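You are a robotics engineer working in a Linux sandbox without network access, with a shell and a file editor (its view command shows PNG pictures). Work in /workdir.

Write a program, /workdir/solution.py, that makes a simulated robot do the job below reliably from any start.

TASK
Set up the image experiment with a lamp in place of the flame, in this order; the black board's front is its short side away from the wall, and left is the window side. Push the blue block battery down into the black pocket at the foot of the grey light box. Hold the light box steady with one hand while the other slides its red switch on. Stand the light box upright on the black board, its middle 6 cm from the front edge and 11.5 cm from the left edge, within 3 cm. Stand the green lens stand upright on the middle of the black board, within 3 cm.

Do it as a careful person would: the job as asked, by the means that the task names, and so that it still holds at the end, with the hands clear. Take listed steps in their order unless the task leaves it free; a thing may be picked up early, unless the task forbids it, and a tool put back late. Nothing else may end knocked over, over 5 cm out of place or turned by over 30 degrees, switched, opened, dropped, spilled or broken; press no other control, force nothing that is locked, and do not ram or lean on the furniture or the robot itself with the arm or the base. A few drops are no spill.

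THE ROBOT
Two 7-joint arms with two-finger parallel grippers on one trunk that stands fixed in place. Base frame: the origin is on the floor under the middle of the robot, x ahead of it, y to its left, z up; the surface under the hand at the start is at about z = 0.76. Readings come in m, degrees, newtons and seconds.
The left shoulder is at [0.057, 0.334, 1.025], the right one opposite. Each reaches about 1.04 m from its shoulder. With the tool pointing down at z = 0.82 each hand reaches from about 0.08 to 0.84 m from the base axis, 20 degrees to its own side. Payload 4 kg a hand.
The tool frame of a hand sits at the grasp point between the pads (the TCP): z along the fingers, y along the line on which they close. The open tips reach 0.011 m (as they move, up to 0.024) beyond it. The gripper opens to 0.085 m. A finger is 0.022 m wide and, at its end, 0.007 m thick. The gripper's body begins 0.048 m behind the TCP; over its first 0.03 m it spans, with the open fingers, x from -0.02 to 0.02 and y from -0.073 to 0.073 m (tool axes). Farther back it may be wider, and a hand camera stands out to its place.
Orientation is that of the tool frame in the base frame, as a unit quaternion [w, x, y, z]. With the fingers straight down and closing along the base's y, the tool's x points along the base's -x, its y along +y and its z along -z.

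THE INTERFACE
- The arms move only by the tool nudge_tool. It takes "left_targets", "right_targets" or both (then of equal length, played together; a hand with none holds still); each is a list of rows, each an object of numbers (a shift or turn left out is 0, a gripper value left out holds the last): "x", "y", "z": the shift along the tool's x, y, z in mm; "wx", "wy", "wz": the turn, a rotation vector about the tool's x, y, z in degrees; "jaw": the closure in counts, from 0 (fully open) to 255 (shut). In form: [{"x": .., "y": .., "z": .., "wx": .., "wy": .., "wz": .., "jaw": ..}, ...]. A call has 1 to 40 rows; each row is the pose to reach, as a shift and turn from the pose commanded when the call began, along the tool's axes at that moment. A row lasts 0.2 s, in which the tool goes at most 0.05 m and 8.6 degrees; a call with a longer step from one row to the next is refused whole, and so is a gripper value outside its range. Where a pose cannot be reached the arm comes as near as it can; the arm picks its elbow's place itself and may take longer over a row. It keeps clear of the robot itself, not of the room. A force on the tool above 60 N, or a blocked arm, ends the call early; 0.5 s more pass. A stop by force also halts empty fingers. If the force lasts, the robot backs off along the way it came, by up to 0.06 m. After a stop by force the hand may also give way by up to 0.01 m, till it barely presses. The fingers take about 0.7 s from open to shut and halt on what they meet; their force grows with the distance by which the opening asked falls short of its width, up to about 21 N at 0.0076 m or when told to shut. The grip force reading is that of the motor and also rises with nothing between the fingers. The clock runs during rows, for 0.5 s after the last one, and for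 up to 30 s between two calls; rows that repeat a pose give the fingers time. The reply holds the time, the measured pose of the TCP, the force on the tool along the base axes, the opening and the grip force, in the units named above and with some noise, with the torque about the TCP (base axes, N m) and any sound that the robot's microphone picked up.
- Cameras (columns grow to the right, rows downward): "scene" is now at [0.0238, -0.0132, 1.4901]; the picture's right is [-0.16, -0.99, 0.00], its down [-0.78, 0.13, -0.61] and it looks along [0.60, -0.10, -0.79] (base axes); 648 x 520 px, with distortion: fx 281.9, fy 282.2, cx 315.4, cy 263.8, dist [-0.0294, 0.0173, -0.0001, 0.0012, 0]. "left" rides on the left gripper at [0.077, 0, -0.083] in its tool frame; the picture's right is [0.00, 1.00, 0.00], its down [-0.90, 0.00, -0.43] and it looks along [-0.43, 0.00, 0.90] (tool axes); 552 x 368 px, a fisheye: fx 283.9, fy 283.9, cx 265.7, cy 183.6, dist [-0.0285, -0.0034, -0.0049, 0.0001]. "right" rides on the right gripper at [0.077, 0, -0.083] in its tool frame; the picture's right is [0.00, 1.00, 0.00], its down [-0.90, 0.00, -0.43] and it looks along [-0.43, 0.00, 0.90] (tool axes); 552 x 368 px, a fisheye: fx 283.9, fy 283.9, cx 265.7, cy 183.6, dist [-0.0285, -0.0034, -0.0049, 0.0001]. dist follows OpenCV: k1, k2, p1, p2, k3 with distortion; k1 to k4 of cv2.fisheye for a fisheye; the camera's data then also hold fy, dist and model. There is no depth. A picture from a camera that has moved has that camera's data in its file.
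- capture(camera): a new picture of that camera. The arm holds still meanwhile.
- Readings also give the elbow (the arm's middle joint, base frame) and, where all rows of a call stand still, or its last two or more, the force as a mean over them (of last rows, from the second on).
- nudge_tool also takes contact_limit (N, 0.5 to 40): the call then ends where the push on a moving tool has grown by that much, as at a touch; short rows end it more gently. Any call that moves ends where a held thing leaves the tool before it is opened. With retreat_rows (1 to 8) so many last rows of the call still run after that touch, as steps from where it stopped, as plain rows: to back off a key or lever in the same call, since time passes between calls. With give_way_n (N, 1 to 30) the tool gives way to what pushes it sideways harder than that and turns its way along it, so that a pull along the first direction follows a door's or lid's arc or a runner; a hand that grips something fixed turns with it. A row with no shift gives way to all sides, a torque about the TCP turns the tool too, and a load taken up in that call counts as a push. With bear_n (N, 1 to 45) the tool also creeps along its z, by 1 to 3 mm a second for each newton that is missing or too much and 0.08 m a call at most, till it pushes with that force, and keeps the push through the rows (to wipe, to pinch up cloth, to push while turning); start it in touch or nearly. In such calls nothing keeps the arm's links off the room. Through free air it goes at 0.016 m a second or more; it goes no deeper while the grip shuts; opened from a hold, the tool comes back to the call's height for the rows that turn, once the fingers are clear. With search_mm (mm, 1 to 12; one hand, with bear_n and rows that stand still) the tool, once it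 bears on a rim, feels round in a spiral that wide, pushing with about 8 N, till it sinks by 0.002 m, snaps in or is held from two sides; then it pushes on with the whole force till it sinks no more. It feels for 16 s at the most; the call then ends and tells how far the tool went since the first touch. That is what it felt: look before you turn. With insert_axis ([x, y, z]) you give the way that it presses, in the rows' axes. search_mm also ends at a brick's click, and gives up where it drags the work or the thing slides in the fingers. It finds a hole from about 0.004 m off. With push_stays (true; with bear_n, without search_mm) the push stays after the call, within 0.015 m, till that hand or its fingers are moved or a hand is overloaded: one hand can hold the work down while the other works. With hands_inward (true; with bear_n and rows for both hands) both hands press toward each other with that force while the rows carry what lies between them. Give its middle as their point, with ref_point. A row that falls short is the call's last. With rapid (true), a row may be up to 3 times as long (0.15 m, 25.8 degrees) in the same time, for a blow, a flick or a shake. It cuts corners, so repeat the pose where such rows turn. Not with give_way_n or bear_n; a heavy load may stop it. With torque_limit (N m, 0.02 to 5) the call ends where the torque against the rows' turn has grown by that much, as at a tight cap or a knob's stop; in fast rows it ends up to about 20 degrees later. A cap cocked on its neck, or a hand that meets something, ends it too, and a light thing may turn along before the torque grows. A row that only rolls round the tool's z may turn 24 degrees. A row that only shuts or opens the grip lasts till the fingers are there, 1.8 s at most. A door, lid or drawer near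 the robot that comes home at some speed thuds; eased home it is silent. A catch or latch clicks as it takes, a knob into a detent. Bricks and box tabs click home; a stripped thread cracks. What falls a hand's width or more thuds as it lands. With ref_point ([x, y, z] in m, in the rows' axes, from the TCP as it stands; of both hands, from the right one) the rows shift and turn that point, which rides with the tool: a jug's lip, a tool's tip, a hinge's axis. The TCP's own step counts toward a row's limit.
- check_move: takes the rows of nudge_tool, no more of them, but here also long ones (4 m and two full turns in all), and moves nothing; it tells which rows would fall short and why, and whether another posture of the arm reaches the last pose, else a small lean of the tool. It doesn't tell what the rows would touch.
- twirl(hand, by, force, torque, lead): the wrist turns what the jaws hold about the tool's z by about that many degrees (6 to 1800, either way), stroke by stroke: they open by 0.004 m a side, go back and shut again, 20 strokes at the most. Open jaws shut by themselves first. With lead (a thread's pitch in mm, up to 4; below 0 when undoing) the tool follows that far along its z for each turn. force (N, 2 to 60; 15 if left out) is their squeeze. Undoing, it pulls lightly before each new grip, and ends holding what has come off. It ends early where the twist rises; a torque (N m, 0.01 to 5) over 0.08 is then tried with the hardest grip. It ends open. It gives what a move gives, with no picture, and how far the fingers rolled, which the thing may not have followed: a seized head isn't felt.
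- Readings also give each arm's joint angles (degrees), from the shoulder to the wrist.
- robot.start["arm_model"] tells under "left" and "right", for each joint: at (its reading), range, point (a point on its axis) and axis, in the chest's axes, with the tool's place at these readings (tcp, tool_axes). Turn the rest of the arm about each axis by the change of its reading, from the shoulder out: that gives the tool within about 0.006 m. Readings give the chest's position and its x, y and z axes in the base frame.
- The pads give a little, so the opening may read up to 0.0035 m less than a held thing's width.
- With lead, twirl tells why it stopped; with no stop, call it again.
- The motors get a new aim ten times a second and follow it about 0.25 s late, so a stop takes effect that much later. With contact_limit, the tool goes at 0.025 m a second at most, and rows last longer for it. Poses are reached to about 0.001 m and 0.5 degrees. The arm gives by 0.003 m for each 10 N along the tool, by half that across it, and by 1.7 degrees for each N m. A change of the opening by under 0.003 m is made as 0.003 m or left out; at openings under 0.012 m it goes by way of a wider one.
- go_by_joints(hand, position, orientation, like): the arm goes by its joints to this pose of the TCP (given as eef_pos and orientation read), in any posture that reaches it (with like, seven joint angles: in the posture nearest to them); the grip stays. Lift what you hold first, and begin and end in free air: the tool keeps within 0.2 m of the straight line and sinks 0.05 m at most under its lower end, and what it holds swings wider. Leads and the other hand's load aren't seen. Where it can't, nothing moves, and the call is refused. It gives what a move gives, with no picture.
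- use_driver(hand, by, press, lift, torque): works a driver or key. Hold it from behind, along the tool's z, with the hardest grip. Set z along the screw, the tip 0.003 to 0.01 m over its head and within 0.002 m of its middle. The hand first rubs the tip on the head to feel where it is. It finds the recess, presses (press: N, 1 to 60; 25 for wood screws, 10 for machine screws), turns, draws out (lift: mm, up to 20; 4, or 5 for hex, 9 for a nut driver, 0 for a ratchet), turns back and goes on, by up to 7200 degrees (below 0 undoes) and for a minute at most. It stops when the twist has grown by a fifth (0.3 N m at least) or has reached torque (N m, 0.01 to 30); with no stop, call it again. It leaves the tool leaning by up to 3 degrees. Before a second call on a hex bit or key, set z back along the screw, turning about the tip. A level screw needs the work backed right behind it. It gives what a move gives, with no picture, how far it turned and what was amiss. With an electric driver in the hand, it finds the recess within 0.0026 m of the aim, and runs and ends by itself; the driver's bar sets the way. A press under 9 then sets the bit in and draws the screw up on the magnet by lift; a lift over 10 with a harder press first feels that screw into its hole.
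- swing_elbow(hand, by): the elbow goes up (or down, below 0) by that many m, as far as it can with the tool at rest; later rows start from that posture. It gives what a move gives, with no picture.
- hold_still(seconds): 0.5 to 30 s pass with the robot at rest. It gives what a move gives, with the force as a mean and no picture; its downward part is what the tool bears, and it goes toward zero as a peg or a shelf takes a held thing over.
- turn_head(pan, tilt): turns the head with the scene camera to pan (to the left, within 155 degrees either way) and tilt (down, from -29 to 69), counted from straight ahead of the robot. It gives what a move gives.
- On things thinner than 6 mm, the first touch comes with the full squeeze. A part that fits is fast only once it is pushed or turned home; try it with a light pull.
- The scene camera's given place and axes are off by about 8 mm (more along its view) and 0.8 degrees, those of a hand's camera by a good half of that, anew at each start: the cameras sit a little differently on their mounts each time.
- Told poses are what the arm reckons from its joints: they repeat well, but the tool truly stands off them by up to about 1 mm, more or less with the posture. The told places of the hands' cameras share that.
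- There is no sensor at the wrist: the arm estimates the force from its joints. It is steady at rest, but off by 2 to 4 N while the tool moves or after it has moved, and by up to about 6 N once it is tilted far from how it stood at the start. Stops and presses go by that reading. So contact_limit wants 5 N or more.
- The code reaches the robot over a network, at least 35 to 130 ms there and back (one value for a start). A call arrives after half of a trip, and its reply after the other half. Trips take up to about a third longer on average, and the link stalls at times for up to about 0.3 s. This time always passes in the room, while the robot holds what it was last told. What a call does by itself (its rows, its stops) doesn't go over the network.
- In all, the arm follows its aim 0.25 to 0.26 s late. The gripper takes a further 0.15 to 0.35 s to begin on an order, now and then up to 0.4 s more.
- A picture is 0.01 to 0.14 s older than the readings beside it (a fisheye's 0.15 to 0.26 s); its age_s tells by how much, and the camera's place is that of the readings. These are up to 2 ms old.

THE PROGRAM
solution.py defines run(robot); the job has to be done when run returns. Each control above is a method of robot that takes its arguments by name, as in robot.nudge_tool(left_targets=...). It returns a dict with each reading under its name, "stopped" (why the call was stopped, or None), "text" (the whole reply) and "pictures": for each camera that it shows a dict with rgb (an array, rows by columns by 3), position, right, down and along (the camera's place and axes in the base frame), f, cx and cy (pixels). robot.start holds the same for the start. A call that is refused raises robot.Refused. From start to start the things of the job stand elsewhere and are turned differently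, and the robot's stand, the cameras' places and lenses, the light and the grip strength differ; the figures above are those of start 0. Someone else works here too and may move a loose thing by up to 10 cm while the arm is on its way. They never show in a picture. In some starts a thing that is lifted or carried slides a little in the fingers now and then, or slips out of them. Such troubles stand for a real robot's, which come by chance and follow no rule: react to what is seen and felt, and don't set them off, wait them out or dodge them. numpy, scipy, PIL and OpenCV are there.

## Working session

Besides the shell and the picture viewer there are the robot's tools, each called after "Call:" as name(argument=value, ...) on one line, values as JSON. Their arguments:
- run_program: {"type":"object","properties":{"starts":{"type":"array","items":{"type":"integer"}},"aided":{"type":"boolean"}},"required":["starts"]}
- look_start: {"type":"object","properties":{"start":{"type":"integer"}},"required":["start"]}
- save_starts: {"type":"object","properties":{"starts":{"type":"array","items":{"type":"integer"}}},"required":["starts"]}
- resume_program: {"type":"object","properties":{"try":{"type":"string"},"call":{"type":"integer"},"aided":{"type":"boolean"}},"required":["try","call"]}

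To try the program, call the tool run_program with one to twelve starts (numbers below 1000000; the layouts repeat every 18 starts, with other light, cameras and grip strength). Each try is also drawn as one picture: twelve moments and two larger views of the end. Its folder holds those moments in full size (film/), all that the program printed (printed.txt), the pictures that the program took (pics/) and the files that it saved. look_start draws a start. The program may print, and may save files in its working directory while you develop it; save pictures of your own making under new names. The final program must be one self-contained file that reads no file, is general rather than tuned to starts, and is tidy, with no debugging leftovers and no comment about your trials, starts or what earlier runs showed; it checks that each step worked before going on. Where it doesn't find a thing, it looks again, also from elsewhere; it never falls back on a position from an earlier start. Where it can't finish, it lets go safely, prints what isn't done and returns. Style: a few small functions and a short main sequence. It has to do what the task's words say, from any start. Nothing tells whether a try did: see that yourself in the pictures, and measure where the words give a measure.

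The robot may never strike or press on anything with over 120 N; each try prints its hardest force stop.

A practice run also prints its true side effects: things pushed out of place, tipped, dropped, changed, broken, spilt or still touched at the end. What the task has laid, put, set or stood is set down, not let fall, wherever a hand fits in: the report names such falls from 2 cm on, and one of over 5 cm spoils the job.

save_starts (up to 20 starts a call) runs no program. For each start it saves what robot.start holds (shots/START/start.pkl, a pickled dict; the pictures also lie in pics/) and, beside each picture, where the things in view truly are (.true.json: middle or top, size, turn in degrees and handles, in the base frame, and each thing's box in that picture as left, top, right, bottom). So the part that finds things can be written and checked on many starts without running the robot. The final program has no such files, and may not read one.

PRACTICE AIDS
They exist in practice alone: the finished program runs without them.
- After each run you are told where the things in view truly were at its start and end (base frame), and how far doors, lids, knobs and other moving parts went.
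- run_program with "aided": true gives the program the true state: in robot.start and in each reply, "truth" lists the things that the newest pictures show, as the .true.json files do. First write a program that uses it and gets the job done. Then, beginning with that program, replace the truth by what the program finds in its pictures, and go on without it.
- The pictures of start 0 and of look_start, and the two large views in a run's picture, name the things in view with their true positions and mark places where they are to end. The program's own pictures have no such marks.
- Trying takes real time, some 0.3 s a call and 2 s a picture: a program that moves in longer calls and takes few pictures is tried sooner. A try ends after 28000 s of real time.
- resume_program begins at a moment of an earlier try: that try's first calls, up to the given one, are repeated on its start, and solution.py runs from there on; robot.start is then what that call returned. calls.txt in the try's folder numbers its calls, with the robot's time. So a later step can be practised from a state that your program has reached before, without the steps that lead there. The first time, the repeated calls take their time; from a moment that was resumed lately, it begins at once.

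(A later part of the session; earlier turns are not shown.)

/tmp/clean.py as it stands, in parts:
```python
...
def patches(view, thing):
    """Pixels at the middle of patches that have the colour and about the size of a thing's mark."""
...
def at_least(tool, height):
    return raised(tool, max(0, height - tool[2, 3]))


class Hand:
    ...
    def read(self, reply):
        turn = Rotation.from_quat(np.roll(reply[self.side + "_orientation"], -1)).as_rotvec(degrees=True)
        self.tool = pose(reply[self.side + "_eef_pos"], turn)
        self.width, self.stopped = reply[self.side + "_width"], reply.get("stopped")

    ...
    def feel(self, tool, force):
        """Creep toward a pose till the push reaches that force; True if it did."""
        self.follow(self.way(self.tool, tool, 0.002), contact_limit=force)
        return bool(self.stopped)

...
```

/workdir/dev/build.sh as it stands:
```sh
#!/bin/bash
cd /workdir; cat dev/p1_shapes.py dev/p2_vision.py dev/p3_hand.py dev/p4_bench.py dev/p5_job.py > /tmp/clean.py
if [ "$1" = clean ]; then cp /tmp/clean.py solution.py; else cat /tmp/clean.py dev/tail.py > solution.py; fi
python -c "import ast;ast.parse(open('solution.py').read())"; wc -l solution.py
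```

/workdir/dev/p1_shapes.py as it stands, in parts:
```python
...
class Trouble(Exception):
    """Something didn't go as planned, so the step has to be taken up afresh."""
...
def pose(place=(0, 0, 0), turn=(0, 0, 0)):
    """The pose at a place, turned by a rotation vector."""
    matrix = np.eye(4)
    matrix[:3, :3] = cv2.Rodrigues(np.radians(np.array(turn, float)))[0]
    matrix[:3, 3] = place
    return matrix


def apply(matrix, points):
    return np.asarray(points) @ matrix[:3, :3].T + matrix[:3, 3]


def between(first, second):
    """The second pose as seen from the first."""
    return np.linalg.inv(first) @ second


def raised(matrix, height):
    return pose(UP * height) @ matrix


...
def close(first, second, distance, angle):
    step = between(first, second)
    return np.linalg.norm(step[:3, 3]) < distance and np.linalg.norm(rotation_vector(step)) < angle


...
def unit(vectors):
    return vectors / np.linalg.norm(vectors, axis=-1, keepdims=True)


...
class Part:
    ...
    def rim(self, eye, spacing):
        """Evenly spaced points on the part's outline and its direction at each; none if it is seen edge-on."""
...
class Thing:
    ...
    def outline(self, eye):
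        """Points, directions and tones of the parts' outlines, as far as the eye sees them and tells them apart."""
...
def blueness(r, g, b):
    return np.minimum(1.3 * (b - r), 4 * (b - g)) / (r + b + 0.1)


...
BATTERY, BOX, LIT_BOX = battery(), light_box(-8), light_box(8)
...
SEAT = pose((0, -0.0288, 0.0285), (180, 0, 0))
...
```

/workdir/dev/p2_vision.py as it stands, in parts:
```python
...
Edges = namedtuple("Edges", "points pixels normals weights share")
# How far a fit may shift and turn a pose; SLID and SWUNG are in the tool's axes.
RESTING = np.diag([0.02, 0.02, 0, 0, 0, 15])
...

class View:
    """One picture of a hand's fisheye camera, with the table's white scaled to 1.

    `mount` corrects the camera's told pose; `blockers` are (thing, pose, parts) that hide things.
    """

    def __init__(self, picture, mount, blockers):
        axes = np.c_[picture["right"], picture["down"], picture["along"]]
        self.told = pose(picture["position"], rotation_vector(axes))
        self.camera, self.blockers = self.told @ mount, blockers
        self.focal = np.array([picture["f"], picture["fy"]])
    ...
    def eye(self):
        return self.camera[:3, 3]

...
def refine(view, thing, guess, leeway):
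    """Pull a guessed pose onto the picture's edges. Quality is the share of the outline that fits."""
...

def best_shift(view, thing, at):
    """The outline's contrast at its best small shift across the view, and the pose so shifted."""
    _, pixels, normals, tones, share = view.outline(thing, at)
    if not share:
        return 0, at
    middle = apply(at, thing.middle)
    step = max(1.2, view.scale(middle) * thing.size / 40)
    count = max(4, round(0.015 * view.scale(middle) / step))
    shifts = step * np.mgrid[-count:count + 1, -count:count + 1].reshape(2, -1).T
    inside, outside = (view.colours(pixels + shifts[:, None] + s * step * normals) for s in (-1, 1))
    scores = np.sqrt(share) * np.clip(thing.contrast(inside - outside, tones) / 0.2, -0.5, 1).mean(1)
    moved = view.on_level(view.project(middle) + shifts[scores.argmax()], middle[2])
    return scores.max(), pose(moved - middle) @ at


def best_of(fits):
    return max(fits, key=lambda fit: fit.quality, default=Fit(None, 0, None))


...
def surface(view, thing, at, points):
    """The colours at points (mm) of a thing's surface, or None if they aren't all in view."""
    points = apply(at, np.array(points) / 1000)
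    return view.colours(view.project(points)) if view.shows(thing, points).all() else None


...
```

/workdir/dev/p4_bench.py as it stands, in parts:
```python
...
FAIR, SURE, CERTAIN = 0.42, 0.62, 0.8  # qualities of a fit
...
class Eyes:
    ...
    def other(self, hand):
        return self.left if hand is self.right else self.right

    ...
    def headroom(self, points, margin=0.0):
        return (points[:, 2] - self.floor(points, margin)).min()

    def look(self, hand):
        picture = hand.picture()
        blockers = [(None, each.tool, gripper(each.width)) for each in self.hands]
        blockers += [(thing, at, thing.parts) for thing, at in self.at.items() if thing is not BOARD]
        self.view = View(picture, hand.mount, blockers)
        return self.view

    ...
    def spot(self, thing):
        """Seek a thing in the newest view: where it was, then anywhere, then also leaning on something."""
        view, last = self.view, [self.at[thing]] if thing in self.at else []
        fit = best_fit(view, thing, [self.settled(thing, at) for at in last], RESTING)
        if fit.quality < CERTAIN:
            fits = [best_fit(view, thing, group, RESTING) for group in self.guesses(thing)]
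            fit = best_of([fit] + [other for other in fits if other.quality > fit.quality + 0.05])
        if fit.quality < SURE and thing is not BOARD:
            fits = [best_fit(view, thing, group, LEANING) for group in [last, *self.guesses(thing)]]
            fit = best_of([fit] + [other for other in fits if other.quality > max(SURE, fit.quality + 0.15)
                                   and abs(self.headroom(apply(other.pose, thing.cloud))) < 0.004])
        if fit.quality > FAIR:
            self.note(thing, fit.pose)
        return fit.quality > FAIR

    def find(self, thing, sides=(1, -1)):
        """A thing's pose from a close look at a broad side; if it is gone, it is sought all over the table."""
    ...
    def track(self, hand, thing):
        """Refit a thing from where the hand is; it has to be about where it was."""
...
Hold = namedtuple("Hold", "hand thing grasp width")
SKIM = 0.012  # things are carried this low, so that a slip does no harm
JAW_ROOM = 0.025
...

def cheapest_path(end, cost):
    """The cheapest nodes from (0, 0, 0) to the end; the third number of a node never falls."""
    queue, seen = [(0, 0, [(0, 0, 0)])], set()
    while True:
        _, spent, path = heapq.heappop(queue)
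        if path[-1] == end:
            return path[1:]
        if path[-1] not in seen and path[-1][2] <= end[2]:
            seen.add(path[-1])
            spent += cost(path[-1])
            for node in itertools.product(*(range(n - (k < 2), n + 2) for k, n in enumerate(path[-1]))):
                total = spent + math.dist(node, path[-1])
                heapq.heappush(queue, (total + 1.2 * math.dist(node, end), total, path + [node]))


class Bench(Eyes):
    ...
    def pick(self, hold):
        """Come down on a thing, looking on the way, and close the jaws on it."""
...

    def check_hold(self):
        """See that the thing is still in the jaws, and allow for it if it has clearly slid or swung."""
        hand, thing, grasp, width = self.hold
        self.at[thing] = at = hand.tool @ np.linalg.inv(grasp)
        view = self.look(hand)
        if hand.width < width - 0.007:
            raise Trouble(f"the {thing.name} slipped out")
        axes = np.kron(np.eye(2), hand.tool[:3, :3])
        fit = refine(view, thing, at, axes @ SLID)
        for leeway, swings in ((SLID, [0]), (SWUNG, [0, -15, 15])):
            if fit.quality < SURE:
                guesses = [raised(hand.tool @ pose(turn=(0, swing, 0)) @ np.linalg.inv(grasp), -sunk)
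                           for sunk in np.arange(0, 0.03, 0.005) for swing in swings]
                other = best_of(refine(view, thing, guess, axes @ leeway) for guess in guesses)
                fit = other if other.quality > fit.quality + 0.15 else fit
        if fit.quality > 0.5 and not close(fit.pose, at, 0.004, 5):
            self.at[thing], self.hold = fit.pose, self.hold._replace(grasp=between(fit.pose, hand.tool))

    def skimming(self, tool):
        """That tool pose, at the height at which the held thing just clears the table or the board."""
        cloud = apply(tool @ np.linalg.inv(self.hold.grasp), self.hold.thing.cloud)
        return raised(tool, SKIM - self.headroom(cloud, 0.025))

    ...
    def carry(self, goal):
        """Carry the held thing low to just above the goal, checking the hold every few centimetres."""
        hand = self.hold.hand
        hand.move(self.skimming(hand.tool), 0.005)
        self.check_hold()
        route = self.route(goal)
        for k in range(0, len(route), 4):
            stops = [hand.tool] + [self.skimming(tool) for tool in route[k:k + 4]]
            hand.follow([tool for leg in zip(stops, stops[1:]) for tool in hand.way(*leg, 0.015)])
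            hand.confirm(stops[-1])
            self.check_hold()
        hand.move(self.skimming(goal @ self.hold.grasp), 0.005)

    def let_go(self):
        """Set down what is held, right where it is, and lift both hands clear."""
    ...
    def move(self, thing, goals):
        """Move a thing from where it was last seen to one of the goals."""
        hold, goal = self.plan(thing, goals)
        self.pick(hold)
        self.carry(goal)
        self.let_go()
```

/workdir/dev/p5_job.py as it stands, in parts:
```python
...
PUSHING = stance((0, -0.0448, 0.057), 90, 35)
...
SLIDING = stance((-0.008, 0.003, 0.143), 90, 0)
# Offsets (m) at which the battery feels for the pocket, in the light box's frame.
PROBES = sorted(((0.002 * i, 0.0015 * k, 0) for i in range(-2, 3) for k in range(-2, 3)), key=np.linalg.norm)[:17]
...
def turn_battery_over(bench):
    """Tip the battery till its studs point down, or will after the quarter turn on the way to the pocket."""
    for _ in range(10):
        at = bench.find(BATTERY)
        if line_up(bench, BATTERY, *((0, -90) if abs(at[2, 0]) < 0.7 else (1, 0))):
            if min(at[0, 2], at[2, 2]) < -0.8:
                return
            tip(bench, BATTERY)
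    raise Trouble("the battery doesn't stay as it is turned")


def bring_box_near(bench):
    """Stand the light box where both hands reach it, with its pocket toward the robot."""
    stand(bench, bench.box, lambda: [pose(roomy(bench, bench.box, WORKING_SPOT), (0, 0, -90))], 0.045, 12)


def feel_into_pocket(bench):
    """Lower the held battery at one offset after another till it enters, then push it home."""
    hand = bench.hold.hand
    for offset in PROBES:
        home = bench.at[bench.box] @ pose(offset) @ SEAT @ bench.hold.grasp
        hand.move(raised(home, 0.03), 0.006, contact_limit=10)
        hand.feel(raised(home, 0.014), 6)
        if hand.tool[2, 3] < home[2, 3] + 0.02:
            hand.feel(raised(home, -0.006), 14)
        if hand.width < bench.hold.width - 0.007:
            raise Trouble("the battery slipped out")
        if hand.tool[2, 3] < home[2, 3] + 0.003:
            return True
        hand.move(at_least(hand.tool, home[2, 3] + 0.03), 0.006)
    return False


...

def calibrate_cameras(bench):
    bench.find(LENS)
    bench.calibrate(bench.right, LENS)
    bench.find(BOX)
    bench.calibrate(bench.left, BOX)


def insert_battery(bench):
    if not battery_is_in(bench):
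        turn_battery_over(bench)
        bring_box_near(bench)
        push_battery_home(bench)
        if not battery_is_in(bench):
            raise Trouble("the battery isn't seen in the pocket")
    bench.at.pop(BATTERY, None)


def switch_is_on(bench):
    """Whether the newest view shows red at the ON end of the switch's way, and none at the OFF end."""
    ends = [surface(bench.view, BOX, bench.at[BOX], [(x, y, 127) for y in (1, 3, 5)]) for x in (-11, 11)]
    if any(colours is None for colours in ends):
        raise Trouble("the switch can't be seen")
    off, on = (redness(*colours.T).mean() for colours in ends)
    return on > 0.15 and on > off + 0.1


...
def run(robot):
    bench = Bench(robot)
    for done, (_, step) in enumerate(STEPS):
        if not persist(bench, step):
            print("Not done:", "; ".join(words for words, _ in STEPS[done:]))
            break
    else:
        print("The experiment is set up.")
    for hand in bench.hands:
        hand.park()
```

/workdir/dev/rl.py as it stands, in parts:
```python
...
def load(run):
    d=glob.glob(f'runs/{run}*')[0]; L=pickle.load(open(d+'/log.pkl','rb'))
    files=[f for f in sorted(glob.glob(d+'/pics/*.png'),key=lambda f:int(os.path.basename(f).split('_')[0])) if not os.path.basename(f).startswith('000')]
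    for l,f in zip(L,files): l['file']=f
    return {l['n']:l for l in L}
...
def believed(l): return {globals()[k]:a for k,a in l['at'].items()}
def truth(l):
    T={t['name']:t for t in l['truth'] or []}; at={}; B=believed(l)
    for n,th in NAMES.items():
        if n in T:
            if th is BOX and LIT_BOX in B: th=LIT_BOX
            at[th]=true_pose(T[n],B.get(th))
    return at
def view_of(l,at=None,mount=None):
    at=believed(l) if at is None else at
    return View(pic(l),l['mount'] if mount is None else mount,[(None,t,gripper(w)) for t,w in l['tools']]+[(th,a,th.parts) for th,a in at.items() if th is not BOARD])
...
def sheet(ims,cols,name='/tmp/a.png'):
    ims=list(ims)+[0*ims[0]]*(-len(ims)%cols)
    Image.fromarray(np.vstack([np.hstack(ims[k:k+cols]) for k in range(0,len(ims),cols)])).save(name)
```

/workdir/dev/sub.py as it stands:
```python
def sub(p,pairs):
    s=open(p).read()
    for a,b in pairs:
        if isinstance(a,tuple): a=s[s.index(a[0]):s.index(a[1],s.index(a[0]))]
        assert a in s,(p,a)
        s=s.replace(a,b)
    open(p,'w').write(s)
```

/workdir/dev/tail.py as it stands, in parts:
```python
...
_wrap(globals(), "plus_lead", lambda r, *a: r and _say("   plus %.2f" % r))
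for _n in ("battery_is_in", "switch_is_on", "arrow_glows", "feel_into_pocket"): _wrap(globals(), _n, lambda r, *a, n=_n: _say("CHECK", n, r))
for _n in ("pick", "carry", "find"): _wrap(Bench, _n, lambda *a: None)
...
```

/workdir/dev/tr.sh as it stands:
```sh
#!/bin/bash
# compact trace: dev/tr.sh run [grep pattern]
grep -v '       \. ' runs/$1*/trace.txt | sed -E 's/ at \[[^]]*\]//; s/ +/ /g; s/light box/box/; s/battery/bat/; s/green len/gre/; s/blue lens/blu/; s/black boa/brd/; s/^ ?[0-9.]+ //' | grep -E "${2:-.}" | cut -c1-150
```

```bash
cd /workdir; cat > /tmp/e.py <<'EOF'
exec(open('dev/sub.py').read())
sub('dev/p2_vision.py',[
(('# How far a fit may shift','\n\nclass View'),
'''# How far a fit may shift and turn a pose; SWUNG is in the tool's axes.
RESTING = np.diag([0.02, 0.02, 0, 0, 0, 15])
LEANING = np.diag([0.02, 0.02, 0.004, 8, 8, 15])
SWUNG = np.diag([0.005, 0.003, 0.005, 1.5, 8, 1.5])
'''),
('''def best_shift(view''','''def strict_fit(view, thing, guess):
    """How well a pose fits as it is, but for a very small shift across the view."""
    leeway = np.zeros((6, 6))
    leeway[:3, :2] = 0.001 * view.camera[:3, :2]
    fit = refine(view, thing, guess, leeway)
    return fit._replace(quality=fit.quality - (np.linalg.norm((fit.pose - guess)[:3, 3]) / 0.006) ** 2)


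def best_shift(view'''),
])
sub('dev/p4_bench.py',[
('SKIM = 0.012','SKIM = 0.016'),
('''def cheapest_path(end''','''def slid_pose(view, thing, at, tool, earlier_tool):
    """A held thing's pose if it has clearly slid or swung since the tool had the earlier pose; else None."""
    kept, held = strict_fit(view, thing, at).quality, between(tool, at)
    if kept > 0.72:
        return None
    downs = -unit(np.unique(np.linspace(earlier_tool[2, :3], tool[2, :3], 3).round(1), axis=0))
    fit = best_of(strict_fit(view, thing, tool @ pose(sunk * down) @ held)
                  for down in downs for sunk in np.arange(0.007, 0.029, 0.003))
    if fit.quality > max(kept + 0.12, SURE):
        return fit.pose
    if kept > 0.55:
        return None
    guesses = [raised(tool @ pose(turn=(0, swing, 0)) @ held, -sunk)
               for sunk in np.arange(0, 0.03, 0.005) for swing in (0, -15, 15)]
    fit = best_of(refine(view, thing, guess, np.kron(np.eye(2), tool[:3, :3]) @ SWUNG) for guess in guesses)
    return fit.pose if fit.quality > max(kept + 0.15, 0.5) and not close(fit.pose, at, 0.004, 5) else None


def cheapest_path(end'''),
(('    def check_hold(self)','    def skimming'),'''    def check_hold(self, earlier_tool):
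        """See that the thing is still in the jaws, and allow for it if it has slid or swung."""
        hand, thing, grasp, width = self.hold
        self.at[thing] = hand.tool @ np.linalg.inv(grasp)
        view = self.look(hand)
        if hand.width < width - 0.007:
            raise Trouble(f"the {thing.name} slipped out")
        slid = slid_pose(view, thing, self.at[thing], hand.tool, earlier_tool)
        if slid is not None:
            self.at[thing], self.hold = slid, self.hold._replace(grasp=between(slid, hand.tool))

'''),
('''        self.check_hold()
        route''','''        self.check_hold(hand.tool)
        route'''),
('''            self.check_hold()
''','''            self.check_hold(stops[0])
'''),
])
sub('dev/p5_job.py',[
('# Offsets (m) at which','''# The battery in the light box's frame, before it goes over the pocket.
BESIDE = pose((0.06, -0.055, 0)) @ SEAT
# How far above its seat the battery stands on the pocket's rim, and is carried over the rim.
ON_RIM, OVER_RIM = 0.022, 0.04
# Offsets (m) at which'''),
('''        at = bench.find(BATTERY)
        if line_up''','''        at = bench.find(BATTERY)
        if close(at, bench.at[bench.box] @ BESIDE, 0.02, 12):
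            return
        if line_up'''),
(('def feel_into_pocket','def calibrate_cameras'),'''def battery_hold(bench):
    return Hold(bench.right, BATTERY, between(SEAT, PUSHING), BATTERY.grips[0].width)


def fetch_battery(bench):
    """Hold the battery studs down beside the pocket, in a grip that hasn't slid."""
    hand = bench.right
    turn_battery_over(bench)
    bring_box_near(bench)
    bench.pick(battery_hold(bench))
    grasp, beside = bench.hold.grasp, bench.at[bench.box] @ BESIDE
    bench.carry(beside)
    if bench.hold.grasp is grasp:
        hand.move(raised(beside @ grasp, OVER_RIM), 0.006)
        bench.track(hand, bench.box)
        bench.check_hold(hand.tool)
    if bench.hold.grasp is not grasp:
        raise Trouble("the battery has slid in the fingers")


def take_battery_from_rim(bench):
    """Against the light box the battery's outline is faint, so the hand goes by the box's."""
    bench.pick(battery_hold(bench)._replace(thing=bench.box, grasp=raised(PUSHING, ON_RIM)))
    bench.hold = battery_hold(bench)


def push_into_pocket(bench):
    """Lower the held battery at one offset after another till it enters, then push it home and let go."""
    hand, _, grasp, width = bench.hold
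    box = bench.at[bench.box]
    for offset in PROBES:
        home = box @ pose(offset) @ SEAT @ grasp
        hand.move(at_least(hand.tool, home[2, 3] + OVER_RIM), 0.006)
        hand.move(raised(home, OVER_RIM), 0.006, contact_limit=10)
        hand.feel(raised(home, 0.012), 6)
        if hand.width < width - 0.007:
            raise Trouble("the battery slipped out")
        if hand.tool[2, 3] < home[2, 3] + ON_RIM - 0.004:
            hand.feel(raised(home, -0.007), 16)
            return bench.let_go()
    hand.move(at_least(hand.tool, home[2, 3] + OVER_RIM), 0.006)
    hand.move(raised(box @ BESIDE @ grasp, OVER_RIM), 0.006)
    raise Trouble("the battery doesn't enter the pocket")


def battery_place(bench):
    """Where the battery shows at the pocket. On the rim it covers the + and - signs above the pocket."""
    box = bench.find(bench.box, sides=[1])

    def blue(at, xs, y, zs):
        colours = surface(bench.view, BATTERY, at, list(itertools.product(xs, [y], zs)))
        return colours is not None and np.median(blueness(*colours.T)) > 0.12

    on_rim = blue(box, (-3, 0, 3), -15.3, (55, 57, 59))
    if not blue(raised(box @ SEAT, ON_RIM * on_rim), range(-8, 9, 4), 8.7, (-22, -19, -16)):
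        return "elsewhere"
    return "on the rim" if on_rim else "in"


'''),
(('def insert_battery','def switch_is_on'),'''def insert_battery(bench):
    place = battery_place(bench)
    if place != "in":
        (take_battery_from_rim if place == "on the rim" else fetch_battery)(bench)
        push_into_pocket(bench)
        if battery_place(bench) != "in":
            raise Trouble("the battery isn't seen in the pocket")
    bench.at.pop(BATTERY, None)


'''),
('''            break
    else:
        print("The experiment is set up.")
''','''            break
'''),
])
sub('dev/tail.py',[('"battery_is_in", "switch_is_on", "arrow_glows", "feel_into_pocket"','"battery_place", "switch_is_on", "arrow_glows", "push_into_pocket", "fetch_battery"')])
EOF
python /tmp/e.py && dev/build.sh && cat > /tmp/t3.py <<'EOF'
exec(open('dev/rl.py').read())
for r,n,l,B,at,tb in pickle.load(open('/tmp/checks.pkl','rb')):
    v=view_of(l,{globals()[k]:a for k,a in B.items()})
    def blue(at, xs, y, zs):
        colours = surface(v, BATTERY, at, list(itertools.product(xs, [y], zs)))
        return -1 if colours is None else np.median(blueness(*colours.T))
    a=blue(at, (-3, 0, 3), -15.3, (55, 57, 59)); b=blue(raised(at @ SEAT, ON_RIM * (a>0.12)), range(-8, 9, 4), 8.7, (-22, -19, -16))
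    print('IN' if np.abs(tb).max()<8 else 'RIM' if np.abs(tb).max()<25 else '-','%.2f %.2f'%(a,b),r,n)
EOF
python /tmp/t3.py | sort | awk '{printf "%s %s %s | ", $1,$2,$3} END{print ""}'; dev/tr.sh 014_start11 | head -40
```

```text
1221 solution.py
- -0.00 0.01 | - -0.00 0.03 | - -0.00 0.03 | - -0.01 -0.00 | - -0.01 0.01 | - -0.01 0.03 | - -0.01 0.04 | - -0.02 0.03 | - -1.00 -1.00 | - -1.00 -1.00 | - -1.00 0.02 | - 0.00 0.00 | - 0.00 0.00 | - 0.00 0.01 | - 0.00 0.01 | - 0.00 0.02 | - 0.00 0.02 | - 0.00 0.02 | - 0.00 0.02 | - 0.00 0.02 | - 0.00 0.03 | - 0.00 0.03 | - 0.00 0.03 | - 0.00 0.03 | - 0.00 0.03 | - 0.00 0.03 | - 0.01 0.00 | - 0.01 0.01 | - 0.01 0.01 | - 0.01 0.02 | - 0.01 0.02 | - 0.01 0.03 | - 0.01 0.03 | - 0.01 0.03 | - 0.01 0.03 | - 0.01 0.03 | - 0.01 0.03 | - 0.01 0.04 | - 0.01 0.04 | - 0.01 0.05 | IN -0.00 0.25 | IN -0.01 0.18 | IN -0.01 0.21 | IN -0.01 0.22 | IN -0.01 0.26 | IN 0.00 0.19 | IN 0.00 0.21 | IN 0.00 0.22 | IN 0.00 0.23 | IN 0.00 0.23 | IN 0.00 0.25 | IN 0.01 0.17 | IN 0.01 0.18 | IN 0.01 0.19 | IN 0.01 0.20 | IN 0.01 0.23 | IN 0.01 0.23 | IN 0.01 0.24 | IN 0.01 0.26 | IN 0.01 0.29 | RIM 0.29 0.20 | RIM 0.29 0.21 | 
#4 spot pic 1 q0.48 brd yaw -3 tilt 0 ERR [ 4 -5 -1] y-0 t0
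#4 spot pic 1 q0.29 box NONE
#4 spot pic 1 q0.75 gre yaw 116 tilt 0 ERR [ 0 -3 0] y1 t0
#4 spot pic 1 q0.39 blu stand NONE
#7 spot pic 2 q0.00 box NONE
#10 spot pic 3 q0.80 box yaw -87 tilt 0 ERR [-9 -3 0] y-0 t0
#13 spot pic 4 q0.85 box NONE
#16 spot pic 5 q0.35 box NONE
#19 spot pic 6 q0.23 box NONE
#22 spot pic 7 q0.66 box yaw -87 tilt 0 ERR [-14 -1 0] y-0 t0
#25 spot pic 8 q0.80 box NONE
#28 spot pic 9 q0.67 box yaw -84 tilt 0 ERR [-3 -3 0] y3 t0
#31 spot pic 10 q0.84 box NONE
#34 spot pic 11 q0.83 box yaw -86 tilt 0 ERR [-2 -8 0] y1 t0
#37 spot pic 12 q0.85 box NONE
#40 spot pic 13 q0.00 box NONE
#43 spot pic 14 q0.00 box NONE
#46 spot pic 15 q0.00 box NONE
#46 TROUBLE in find the box can't be found q0.00
#49 spot pic 16 q0.46 brd yaw -3 tilt 0 ERR [ 3 -5 -1] y-0 t0
#49 spot pic 16 q0.29 box NONE
#49 spot pic 16 q0.75 gre yaw 116 tilt 0 ERR [-1 -2 0] y1 t0
#49 spot pic 16 q0.39 blu stand NONE
#52 spot pic 17 q0.00 box NONE
#55 spot pic 18 q0.80 box yaw -87 tilt 0 ERR [-9 -3 0] y-0 t0
#58 spot pic 19 q0.84 box NONE
#61 spot pic 20 q0.34 box NONE
#64 spot pic 21 q0.22 box NONE
#67 spot pic 22 q0.67 box yaw -87 tilt 0 ERR [-14 -2 0] y-0 t0
#70 spot pic 23 q0.80 box yaw -87 tilt 0 ERR [ 2 -4 0] y0 t0
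#73 spot pic 24 q0.25 blu stand NONE
#76 spot pic 25 q0.39 blu stand NONE
#79 spot pic 26 q0.92 blu yaw -95 tilt 0 ERR [2 0 0] y-5 t0
#82 spot pic 27 q0.80 blu yaw -91 tilt 0 ERR [-4 5 0] y-1 t0
#85 spot pic 28 q0.83 gre yaw 116 tilt 0 ERR [-6 4 0] y1 t0
#104 calib [ 4.3 -2.3 -11.4] [-0.03 0.18 -0.63] pic 33 q0.89 gre yaw 115 tilt 0 ERR [-1 1 0] y0 t0
#107 spot pic 34 q0.83 box yaw -87 tilt 0 ERR [-2 1 0] y0 t0
#127 calib [ 1.9 -1.8 -5.4] [-0.3 -0.23 0.27] pic 39 q0.82 box yaw -87 tilt 0 ERR [-1 1 0] y-0 t0
#127 ==== STEP calibrate_cameras True failures 1 real 403 s cpu 109
#131 spot pic 40 q0.83 brd yaw -3 tilt 0 ERR [ 0 1 -1] y0 t0
```

```bash
cd /workdir; cat > /tmp/t4.py <<'EOF'
exec(open('dev/rl.py').read())
L=load('014_start11'); ims=[]
for n in (3,4,8,10,12,23):
    l=L[n]; v=view_of(l); T=truth(l); B=believed(l)
    im=np.uint8(np.clip(v.image*200,0,255)).copy()
    if BOX in T:
        o=v.outline(BOX,T[BOX]); f=refine(v,BOX,T[BOX],RESTING)
        for p in o[1]: cv2.circle(im,tuple(p.round().astype(int).tolist()),1,(255,255,0),-1)
        print(n,'share',o[4],'q',f.quality,'patches',len(patches(v,BOX)),[t.name for t in B], (T[BOX][:3,3]*1000).round(), (v.eye*1000).round())
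    ims.append(im)
sheet(ims,3)
EOF
python /tmp/t4.py
```

```text
3 share 0.946969696969697 q 0.5250016284204124 patches 4 ['black board', 'green lens stand'] [606. 141. 760.] [ 511.  134. 1134.]
4 share 1.0 q 0.3841818175040114 patches 4 ['black board', 'green lens stand', 'light box'] [606. 141. 760.] [ 413.  137. 1042.]
8 share 1.0 q 0.41283778942333577 patches 4 ['black board', 'green lens stand', 'light box'] [606. 141. 760.] [ 407.  140. 1042.]
10 share 1.0 q 0.38818335098177803 patches 5 ['black board', 'green lens stand', 'light box'] [606. 141. 760.] [ 418.  138. 1042.]
12 share 1.0 q 0.39939986107313746 patches 3 ['black board', 'green lens stand', 'light box'] [606. 141. 760.] [ 420.  134. 1042.]
23 share 1.0 q 0.4279072697455484 patches 5 ['black board', 'green lens stand', 'light box'] [606. 141. 760.] [ 407.  139. 1042.]
```

View /tmp/a.png

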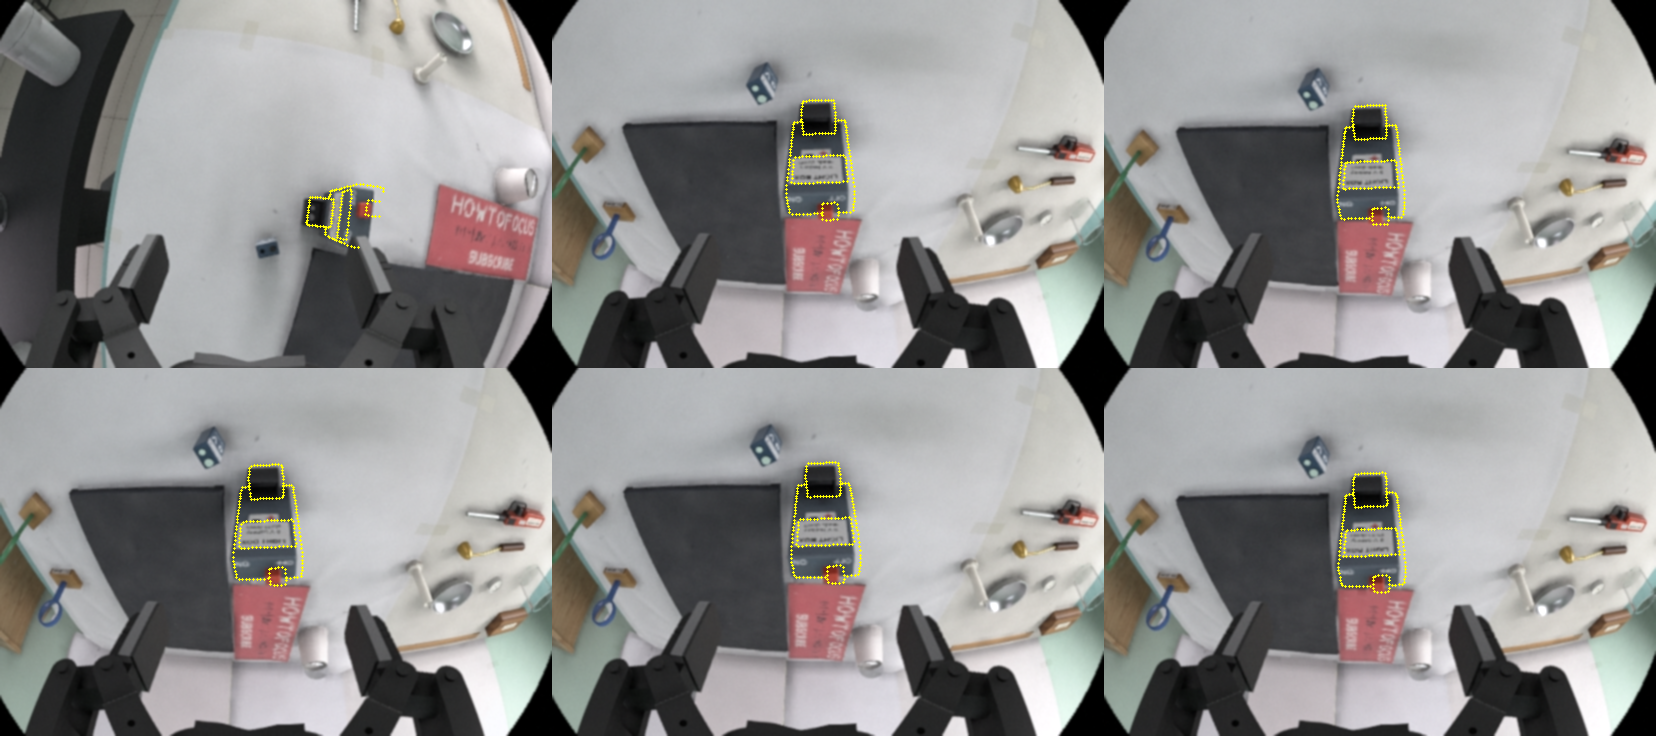

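```bash
cd /workdir; cat > /tmp/e.py <<'EOF'
exec(open('dev/sub.py').read())
sub('dev/p4_bench.py',[("and abs(self.headroom(apply(other.pose, thing.cloud))) < 0.004])","and abs(self.headroom(apply(other.pose, thing.cloud))) < 0.08 * thing.size])")])
sub('dev/p5_job.py',[("np.median(blueness(*colours.T)) > 0.12","np.median(blueness(*colours.T)) > 0.11")])
EOF
python /tmp/e.py && dev/build.sh; cat dev/bench.py | head -40; sed -n '594,606p' runs/014_start8/calls.txt | cut -c1-120
```

```text
1221 solution.py
exec(open('dev/rl.py').read())
import collections
from multiprocessing import Pool
cv2.setNumThreads(1)
class Stub(Bench):
    def __init__(s): s.at={}; s.view=None; s.failures=0
QS=[]
_refine=refine
def refine(*a):
    f=_refine(*a); QS.append(f); return f
def classify(T,a,th):
    d=np.linalg.norm(apply(T,th.middle)-apply(a,th.middle))*1000
    ax=abs(between(T,a)[1,1]); up=between(T,a)[2,2]
    return 'ok' if d<7 and ax>0.95 and up>0.9 else 'flip' if d<9 and ax>0.95 else 'near' if d<35 else 'FAR'
def one(job):
    run,n=job; l=LS[run][n]
    T=truth(l); B=believed(l)
    if BATTERY not in T: return
    a=T[BATTERY]; box=T.get(BOX,T.get(LIT_BOX))
    if box is not None and close(box@SEAT,a,0.012,360): return
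    B.pop(BATTERY,None); b=Stub(); b.at=B; b.view=v=view_of(l,B)
    vis=v.shows(BATTERY,apply(a,BATTERY.cloud)).mean()
    tf=max((_refine(v,BATTERY,a@pose(turn=(k,0,0)),RESTING) for k in ((0,180) if abs(a[2,2])<0.5 else (0,))),key=lambda f:f.quality)
    QS.clear(); t=time.time(); ok=b.spot(BATTERY); t=time.time()-t
    eye=apply(np.linalg.inv(a),v.eye); face=abs(unit(eye)[1])
    q=_refine(v,BATTERY,b.at[BATTERY],RESTING).quality if ok else 0
    kind=classify(tf.pose if tf.quality>0.4 else a,b.at[BATTERY],BATTERY) if ok else 'none'
    group='hidden' if vis<0.8 else 'facing' if face>0.4 else 'edge'
    im=None
    if ok: im=overlay(v,BATTERY,b.at[BATTERY],None,half=max(25,int(0.045*v.scale(b.at[BATTERY][:3,3]))),z=2); im=cv2.resize(im,(200,200)); cv2.putText(im,'%s %d %.2f/%.2f'%(run[2]+run[-1],n,q,tf.quality),(3,14),0,0.45,(255,0,0),1)
    return group,kind,'%s %d %s d%.2f face%.2f vis%.1f tilt%.0f %s q%.2f true %.2f'%(run[2:],n,l['side'][0],np.linalg.norm(eye),face,vis,np.degrees(np.arccos(a[2,2])),kind,q,tf.quality),t,im,tf.quality
LS={run:load(run) for run in sys.argv[1:]}
jobs=[(run,n) for run,L in LS.items() for n,l in L.items() if 'file' in l and not l['hold'] and np.abs(l['mount']-np.eye(4)).max()>0]
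with Pool(2) as P: R=[r for r in P.map(one,jobs,1) if r]
print(collections.Counter((r[0],r[1]) for r in R),'mean time %.1f'%np.mean([r[3] for r in R]))
bad=[r for r in R if r[1]=='FAR' or (r[0]=='facing' and r[1]!='ok') or (r[0]=='edge' and r[1] in('none','near'))]
for r in bad[:30]: print(r[2])
print('true q facing',np.percentile([r[5] for r in R if r[0]=='facing'],[0,5,25,50,75]).round(2))
ims=[r[4] for r in bad if r[4] is not None][:24]
if ims: sheet(ims,6)
594 950.7 s nudge_tool
595 952.1 s nudge_tool
596 953.7 s nudge_tool
597 955.8 s go_by_joints
598 956.9 s hold_still
599 957.0 s capture
600 959.4 s go_by_joints
601 960.5 s hold_still
602 960.6 s capture
603 962.5 s go_by_joints
604 963.5 s hold_still
605 963.7 s capture
606 971.5 s go_by_joints
```

```bash
cd /workdir; time python dev/bench.py 014_start6 014_start7 014_start9 014_start10 013_start4 2>&1 | tail -30
```

```text
Counter({('facing', 'ok'): 82, ('edge', 'ok'): 23, ('hidden', 'none'): 21, ('facing', 'near'): 6, ('edge', 'flip'): 4, ('hidden', 'ok'): 2, ('hidden', 'flip'): 1, ('hidden', 'near'): 1, ('facing', 'flip'): 1, ('hidden', 'FAR'): 1}) mean time 1.4
4_start6 44 r d0.14 face0.92 vis1.0 tilt90 near q0.52 true 0.86
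4_start7 44 r d0.13 face0.93 vis1.0 tilt90 near q1.00 true 0.92
4_start7 56 r d0.12 face0.76 vis1.0 tilt90 flip q0.61 true 0.83
4_start7 64 r d0.13 face0.93 vis1.0 tilt90 near q1.00 true 0.93
4_start10 18 r d0.58 face0.52 vis0.1 tilt0 FAR q0.59 true 0.80
4_start10 50 r d0.13 face0.94 vis1.0 tilt90 near q0.98 true 0.93
3_start4 49 r d0.14 face0.93 vis1.0 tilt90 near q0.93 true 0.90
3_start4 80 r d0.14 face0.93 vis1.0 tilt90 near q0.51 true 0.90
true q facing [0.72 0.79 0.88 0.9  0.92]
real	1m45.337s
user	3m26.696s
sys	0m0.357s
```

Call:
resume_program(try="014_start8", call=599, aided=true)

```text
start 8: the program ran to its end; ended at 1747 s after 460 calls; force stops 0; side effects: none; picture: runs/015_start8/film.png
truly, at the start (base frame, m): block battery middle [0.461, -0.014, 0.784], turned 148.0 degrees; light box battery well top [0.563, 0.162, 0.764], turned 24.0 degrees; light box middle [0.557, 0.176, 0.818], turned 24.0 degrees; light box switch middle [0.543, 0.188, 0.882], slid to 0.0 (shut 0.0, open 0.016); base board middle [0.813, -0.044, 0.768], turned -92.0 degrees; medium-focus convex lens stand middle [0.576, -0.24, 0.82], turned 95.0 degrees
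truly, at the end (base frame, m): block battery middle [0.634, -0.044, 0.804], turned -90.0 degrees; light box battery well top [0.634, -0.044, 0.78], turned -91.0 degrees; light box middle [0.649, -0.044, 0.833], turned -91.0 degrees; light box switch middle [0.665, -0.052, 0.897], slid to 0.016 (shut 0.0, open 0.016); base board middle [0.813, -0.044, 0.768], turned -92.0 degrees; medium-focus convex lens stand middle [0.814, -0.043, 0.835], turned 89.0 degrees; lighter trigger middle [0.538, 0.566, 0.77], slid to -0.0 (shut 0.0, open 0.008); gas lighter middle [0.543, 0.551, 0.77], turned -90.0 degrees; candle middle [0.68, 0.39, 0.804], turned -70.0 degrees
truly, parts that move: light box switch slides from 0 (shut) to 16 (open) mm: 0 at the start, 0 to 16 on the way, 16 at the end; lighter trigger slides from 0 (shut) to 8 (open) mm: -0 at the start, -0 to -0 on the way, -0 at the end; lens slit turns from 55 (shut) to 0 (open) degrees: 55 at the start, 55 to 55 on the way, 55 at the end
Taking it up again: the battery doesn't enter the pocket.
Taking it up again: the battery isn't as it was last seen.
Taking it up again: the battery slipped out.
```

```bash
cd /workdir; dev/tr.sh 015_start8 "TROUBLE|CHECK|STEP|PLAN|hold|track" | head -70; awk '/CHECK battery_place/{n++} n==1' runs/015_start8/trace.txt | grep "nu r" | sed -E 's/\[[ 0-9-]+\] ?(stopped)?.*$/ \1/; s/ +/ /g' | head -40
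```

```text
#48 ==== STEP calibrate_cameras True failures 0 real 610 s cpu 7
#56 CHECK bat_place on the rim
#61 track pic 16 q0.75 box yaw -92 tilt 0 ERR [-1 0 0] y0 t0
#65 track pic 17 q0.64 box yaw -92 tilt 0 ERR [-1 1 0] y0 t0
#119 TROUBLE in push_into_pocket the bat doesn't enter the pocket q0.00
#129 CHECK bat_place elsewhere
#137 PLAN bat right w26 [346 74 787 1 5] [351 -30 787 0 5]
#142 track pic 22 q0.92 bat yaw -89 tilt 90 ERR [-1 0 0] y0 t0
#146 TROUBLE in track the bat isn't as it was last seen q0.00
#153 CHECK bat_place elsewhere
#161 PLAN bat right w26 [300 152 787 0 0] [352 -30 787 0 0]
#166 track pic 28 q0.89 bat yaw -89 tilt 90 ERR [0 0 0] y-0 t0
#170 track pic 29 q0.82 bat yaw -90 tilt 90 ERR [1 0 0] y-1 t0
#174 hold [-7 0 19] pic 30 q0.83 bat yaw -89 tilt 90 ERR [1 0 1] y0 t0
#177 hold [-7 0 19] pic 31 q0.80 bat yaw -89 tilt 90 ERR [1 0 0] y0 t-0
#180 hold [-7 0 19] pic 32 q0.79 bat yaw -89 tilt 90 ERR [ 1 -1 0] y0 t-0
#183 hold [-7 0 19] pic 33 q0.85 bat yaw -90 tilt 90 ERR [1 0 0] y-0 t0
#186 hold [-7 0 19] pic 34 q0.79 bat yaw -90 tilt 90 ERR [1 0 0] y-0 t-0
#202 track pic 37 q0.81 bat yaw -90 tilt 90 ERR [1 1 0] y-0 t0
#206 track pic 38 q0.88 bat yaw -90 tilt 90 ERR [0 1 0] y-0 t0
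#210 hold [-8 1 40] pic 39 q0.98 bat yaw -90 tilt 90 ERR [ 0 0 -2] y1 t0
#213 TROUBLE in check_hold the bat slipped out q0.00
#221 CHECK bat_place elsewhere
#229 PLAN bat right w26 [365 27 787 7 -5] [354 -30 787 0 -5]
#234 track pic 45 q0.93 bat yaw -83 tilt 90 ERR [0 0 0] y-1 t0
#238 track pic 46 q0.87 bat yaw -83 tilt 90 ERR [1 0 0] y-1 t0
#242 hold [-7 0 18] pic 47 q0.76 bat yaw -83 tilt 90 ERR [0 0 0] y0 t0
#245 hold [-7 0 18] pic 48 q0.76 bat yaw -90 tilt 90 ERR [0 0 1] y1 t0
#261 track pic 51 q0.79 bat yaw -91 tilt 90 ERR [1 0 0] y-1 t0
#265 track pic 52 q0.90 bat yaw -90 tilt 90 ERR [1 1 0] y-0 t0
#269 hold [ 3 0 34] pic 53 q0.99 bat yaw -91 tilt 90 ERR [0 0 0] y-1 t-0
#272 hold [ 3 0 34] pic 54 q0.97 bat yaw -91 tilt 162 ERR [-1 0 2] y-0 t-4
#275 hold [ 3 0 34] pic 55 q0.97 bat yaw -91 tilt 180 ERR [-2 1 1] y-0 t4
#279 track pic 56 q0.72 box yaw -91 tilt 0 ERR [0 1 0] y-0 t0
#281 hold [ 3 0 34] pic 57 q0.99 bat yaw -91 tilt 180 ERR [-1 0 2] y-0 t4
#281 CHECK fetch_bat None
#300 CHECK push_into_pocket None
#303 CHECK bat_place in
#303 ==== STEP insert_bat True failures 3 real 843 s cpu 26
#309 CHECK switch_is_on False
#315 track pic 61 q0.75 box yaw -91 tilt 0 ERR [0 3 0] y1 t0
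#319 track pic 62 q0.76 box yaw -92 tilt 0 ERR [0 2 0] y0 t0
#325 track pic 63 q0.84 box yaw -91 tilt 0 ERR [-1 -1 0] y1 t0
#337 CHECK switch_is_on True
#342 CHECK arrow_glows True
#342 ==== STEP switch_on True failures 0 real 900 s cpu 34
#352 PLAN box right w60 [ 422 131 854 -181 -10] [ 663 -44 869 -182 -10]
#357 track pic 69 q0.86 box yaw -91 tilt 0 ERR [-1 0 0] y-0 t0
#361 track pic 70 q0.63 box yaw -92 tilt 0 ERR [-1 0 0] y-1 t0
#365 hold [-17 0 92] pic 71 q0.84 box yaw -91 tilt 0 ERR [-1 0 1] y-0 t0
#368 hold [-16 0 108] pic 72 q0.88 box yaw -92 tilt 0 ERR [0 0 2] y-0 t0
#371 hold [-16 0 108] pic 73 q0.88 box yaw -92 tilt 0 ERR [-1 1 1] y-0 t0
#374 hold [-16 0 108] pic 74 q0.91 box yaw -92 tilt 0 ERR [0 0 1] y-0 t0
#377 hold [-16 0 108] pic 75 q0.90 box yaw -92 tilt 1 ERR [0 1 2] y-0 t-0
#380 hold [-16 0 108] pic 76 q0.87 box yaw -93 tilt 0 ERR [0 1 1] y0 t0
#390 ==== STEP place_box True failures 0 real 957 s cpu 39
#399 PLAN gres stand right w58 [ 575 -240 845 -175 -40] [ 812 -44 860 -182 -40]
#404 track pic 82 q0.88 gre yaw 95 tilt 0 ERR [-1 0 0] y-0 t0
#408 track pic 83 q0.81 gre yaw 95 tilt 0 ERR [-2 1 0] y-0 t0
#412 hold [-55 0 65] pic 84 q0.85 gre yaw 95 tilt 0 ERR [-2 0 1] y-0 t0
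#415 hold [-55 0 65] pic 85 q0.81 gre yaw 95 tilt 0 ERR [-2 0 0] y-0 t0
#418 hold [-55 0 65] pic 86 q0.82 gre yaw 95 tilt 0 ERR [-1 -1 0] y-0 t0
#421 hold [-55 0 65] pic 87 q0.81 gre yaw 88 tilt 0 ERR [-2 0 0] y-1 t0
#424 hold [-55 0 65] pic 88 q0.79 gre yaw 88 tilt 0 ERR [-1 0 0] y0 t0
#427 hold [-55 0 65] pic 89 q0.88 gre yaw 88 tilt 0 ERR [-1 -1 2] y-1 t-1
#437 ==== STEP place_lens True failures 0 real 1016 s cpu 48
#443 CHECK bat_place in
#459 ==== STEP check_all True failures 0 real 1057 s cpu 64
1084.8 #58 . nu r [373.5 132.8 919.1] h-2 p35 w51.5 [-0.4, -1.3, -0.2] 
1085.6 #59 . nu r [373.7 132.7 918.9] h-2 p35 w51.5 [-0.4, -1.4, -0.2] 
1088.1 #62 . nu r [372.7 132.1 908.9] h-2 p35 w51.5 [-0.3, -2.4, 0.0] 
1092.2 #63 . nu r [373.2 132.9 839.7] h-2 p35 w51.5 [-0.2, 0.0, 1.1] 
1095.4 #66 . nu r [373.1 133. 839.7] h-1 p35 w26.5 [-0.4, 0.1, 1.6] 
1096.6 #67 . nu r [373.2 132.4 856.6] h-1 p35 w26.5 [0.7, -0.4, -1.2] 
1097.4 #68 . nu r [372.4 132.5 857.2] h-2 p35 w26.5 [-1.0, 0.3, -0.3] 
1100.7 #69 . nu r [372.9 132.4 839.6] h-1 p35 w26.5 [-0.9, 0.1, 0.9] stopped
1101.9 #70 . nu r [372.3 132.6 857.2] h-1 p35 w26.5 [1.2, -2.4, -1.7] 
1102.7 #71 . nu r [371.4 132.6 856. ] h-1 p35 w26.5 [1.4, -1.1, -0.8] 
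1105.7 #72 . nu r [372. 133.1 839.3] h-2 p35 w26.5 [-1.1, -1.1, -0.2] stopped
1106.9 #73 . nu r [371. 133.2 857.5] h-2 p35 w26.5 [-0.3, -2.5, -2.3] 
1107.7 #74 . nu r [374.9 132.1 856.6] h-2 p35 w26.5 [-1.0, -3.3, -2.0] 
1110.7 #75 . nu r [374.5 132.7 839.5] h-1 p35 w26.5 [0.8, -2.2, -0.2] stopped
1111.9 #76 . nu r [374.6 132.6 856.6] h-1 p35 w26.5 [0.7, 0.2, -3.3] 
1112.7 #77 . nu r [372.8 133.8 856.9] h-2 p35 w26.5 [0.4, -0.3, -1.1] 
1115.4 #78 . nu r [373.6 135.1 842.8] h-1 p35 w26.5 [-1.0, -0.7, -0.2] stopped
1116.8 #79 . nu r [372.7 134.4 857.2] h-1 p35 w26.5 [1.3, 0.2, -4.0] 
1117.6 #80 . nu r [373.1 130.3 856.4] h-2 p35 w26.5 [-0.4, -0.1, -2.1] 
1120.2 #81 . nu r [373.3 130.7 842.6] h-2 p35 w26.5 [0.1, -1.1, 0.9] stopped
1121.4 #82 . nu r [372.8 131. 856.8] h-2 p35 w26.5 [1.2, -0.8, -2.9] 
1122.2 #83 . nu r [371.6 134.4 857.2] h-1 p35 w26.5 [0.2, -1.4, -1.7] 
1124.9 #84 . nu r [372.3 134.7 842.9] h-2 p35 w26.5 [1.0, -1.9, 0.3] stopped
1126.1 #85 . nu r [371.2 134.4 856.9] h-2 p35 w26.5 [0.0, -2.1, -2.0] 
1126.9 #86 . nu r [374.7 134.7 856.9] h-1 p35 w26.5 [-1.6, -2.5, -1.2] 
1129.7 #87 . nu r [374. 134.4 842.4] h-1 p35 w26.5 [-0.5, -1.2, 0.7] stopped
1130.9 #88 . nu r [375.1 134.5 857.1] h-2 p35 w26.5 [-0.1, -2.9, -2.3] 
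1131.7 #89 . nu r [371.1 130.7 856.6] h-1 p35 w26.5 [0.8, -1.2, -2.5] 
1134.2 #90 . nu r [371. 130.8 843.4] h-2 p35 w26.5 [1.0, -2.5, 0.7] stopped
1135.4 #91 . nu r [371.5 130.9 856.9] h-2 p35 w26.5 [0.1, -0.9, -1.0] 
1136.2 #92 . nu r [374. 129.8 856.7] h-2 p35 w26.5 [-1.3, -1.8, -0.7] 
1139.2 #93 . nu r [374.3 130.5 839.6] h-2 p35 w26.5 [-0.7, -0.9, 1.8] stopped
1140.4 #94 . nu r [374. 130.5 856.3] h-2 p35 w26.5 [0.9, 0.4, -0.9] 
1141.2 #95 . nu r [370.2 133.1 857. ] h-2 p35 w26.5 [1.4, -0.5, -0.6] 
1144.0 #96 . nu r [370.9 132.4 843.3] h-2 p35 w26.5 [1.7, -0.5, 1.4] stopped
1145.2 #97 . nu r [369.9 132.3 856.7] h-2 p35 w26.5 [-0.1, -1.1, -1.9] 
1146.1 #98 . nu r [376.2 132.5 857.3] h-1 p35 w26.5 [-0.6, -0.5, -2.4] 
1149.1 #99 . nu r [376. 133.4 839.5] h-2 p35 w26.5 [-0.4, -1.3, 0.6] stopped
1150.3 #100 . nu r [375.7 133.1 857. ] h-2 p35 w26.5 [0.0, -3.9, -2.2] 
1151.1 #101 . nu r [370.2 135.1 856.6] h-2 p35 w26.5 [0.1, -3.4, -2.3] 
```

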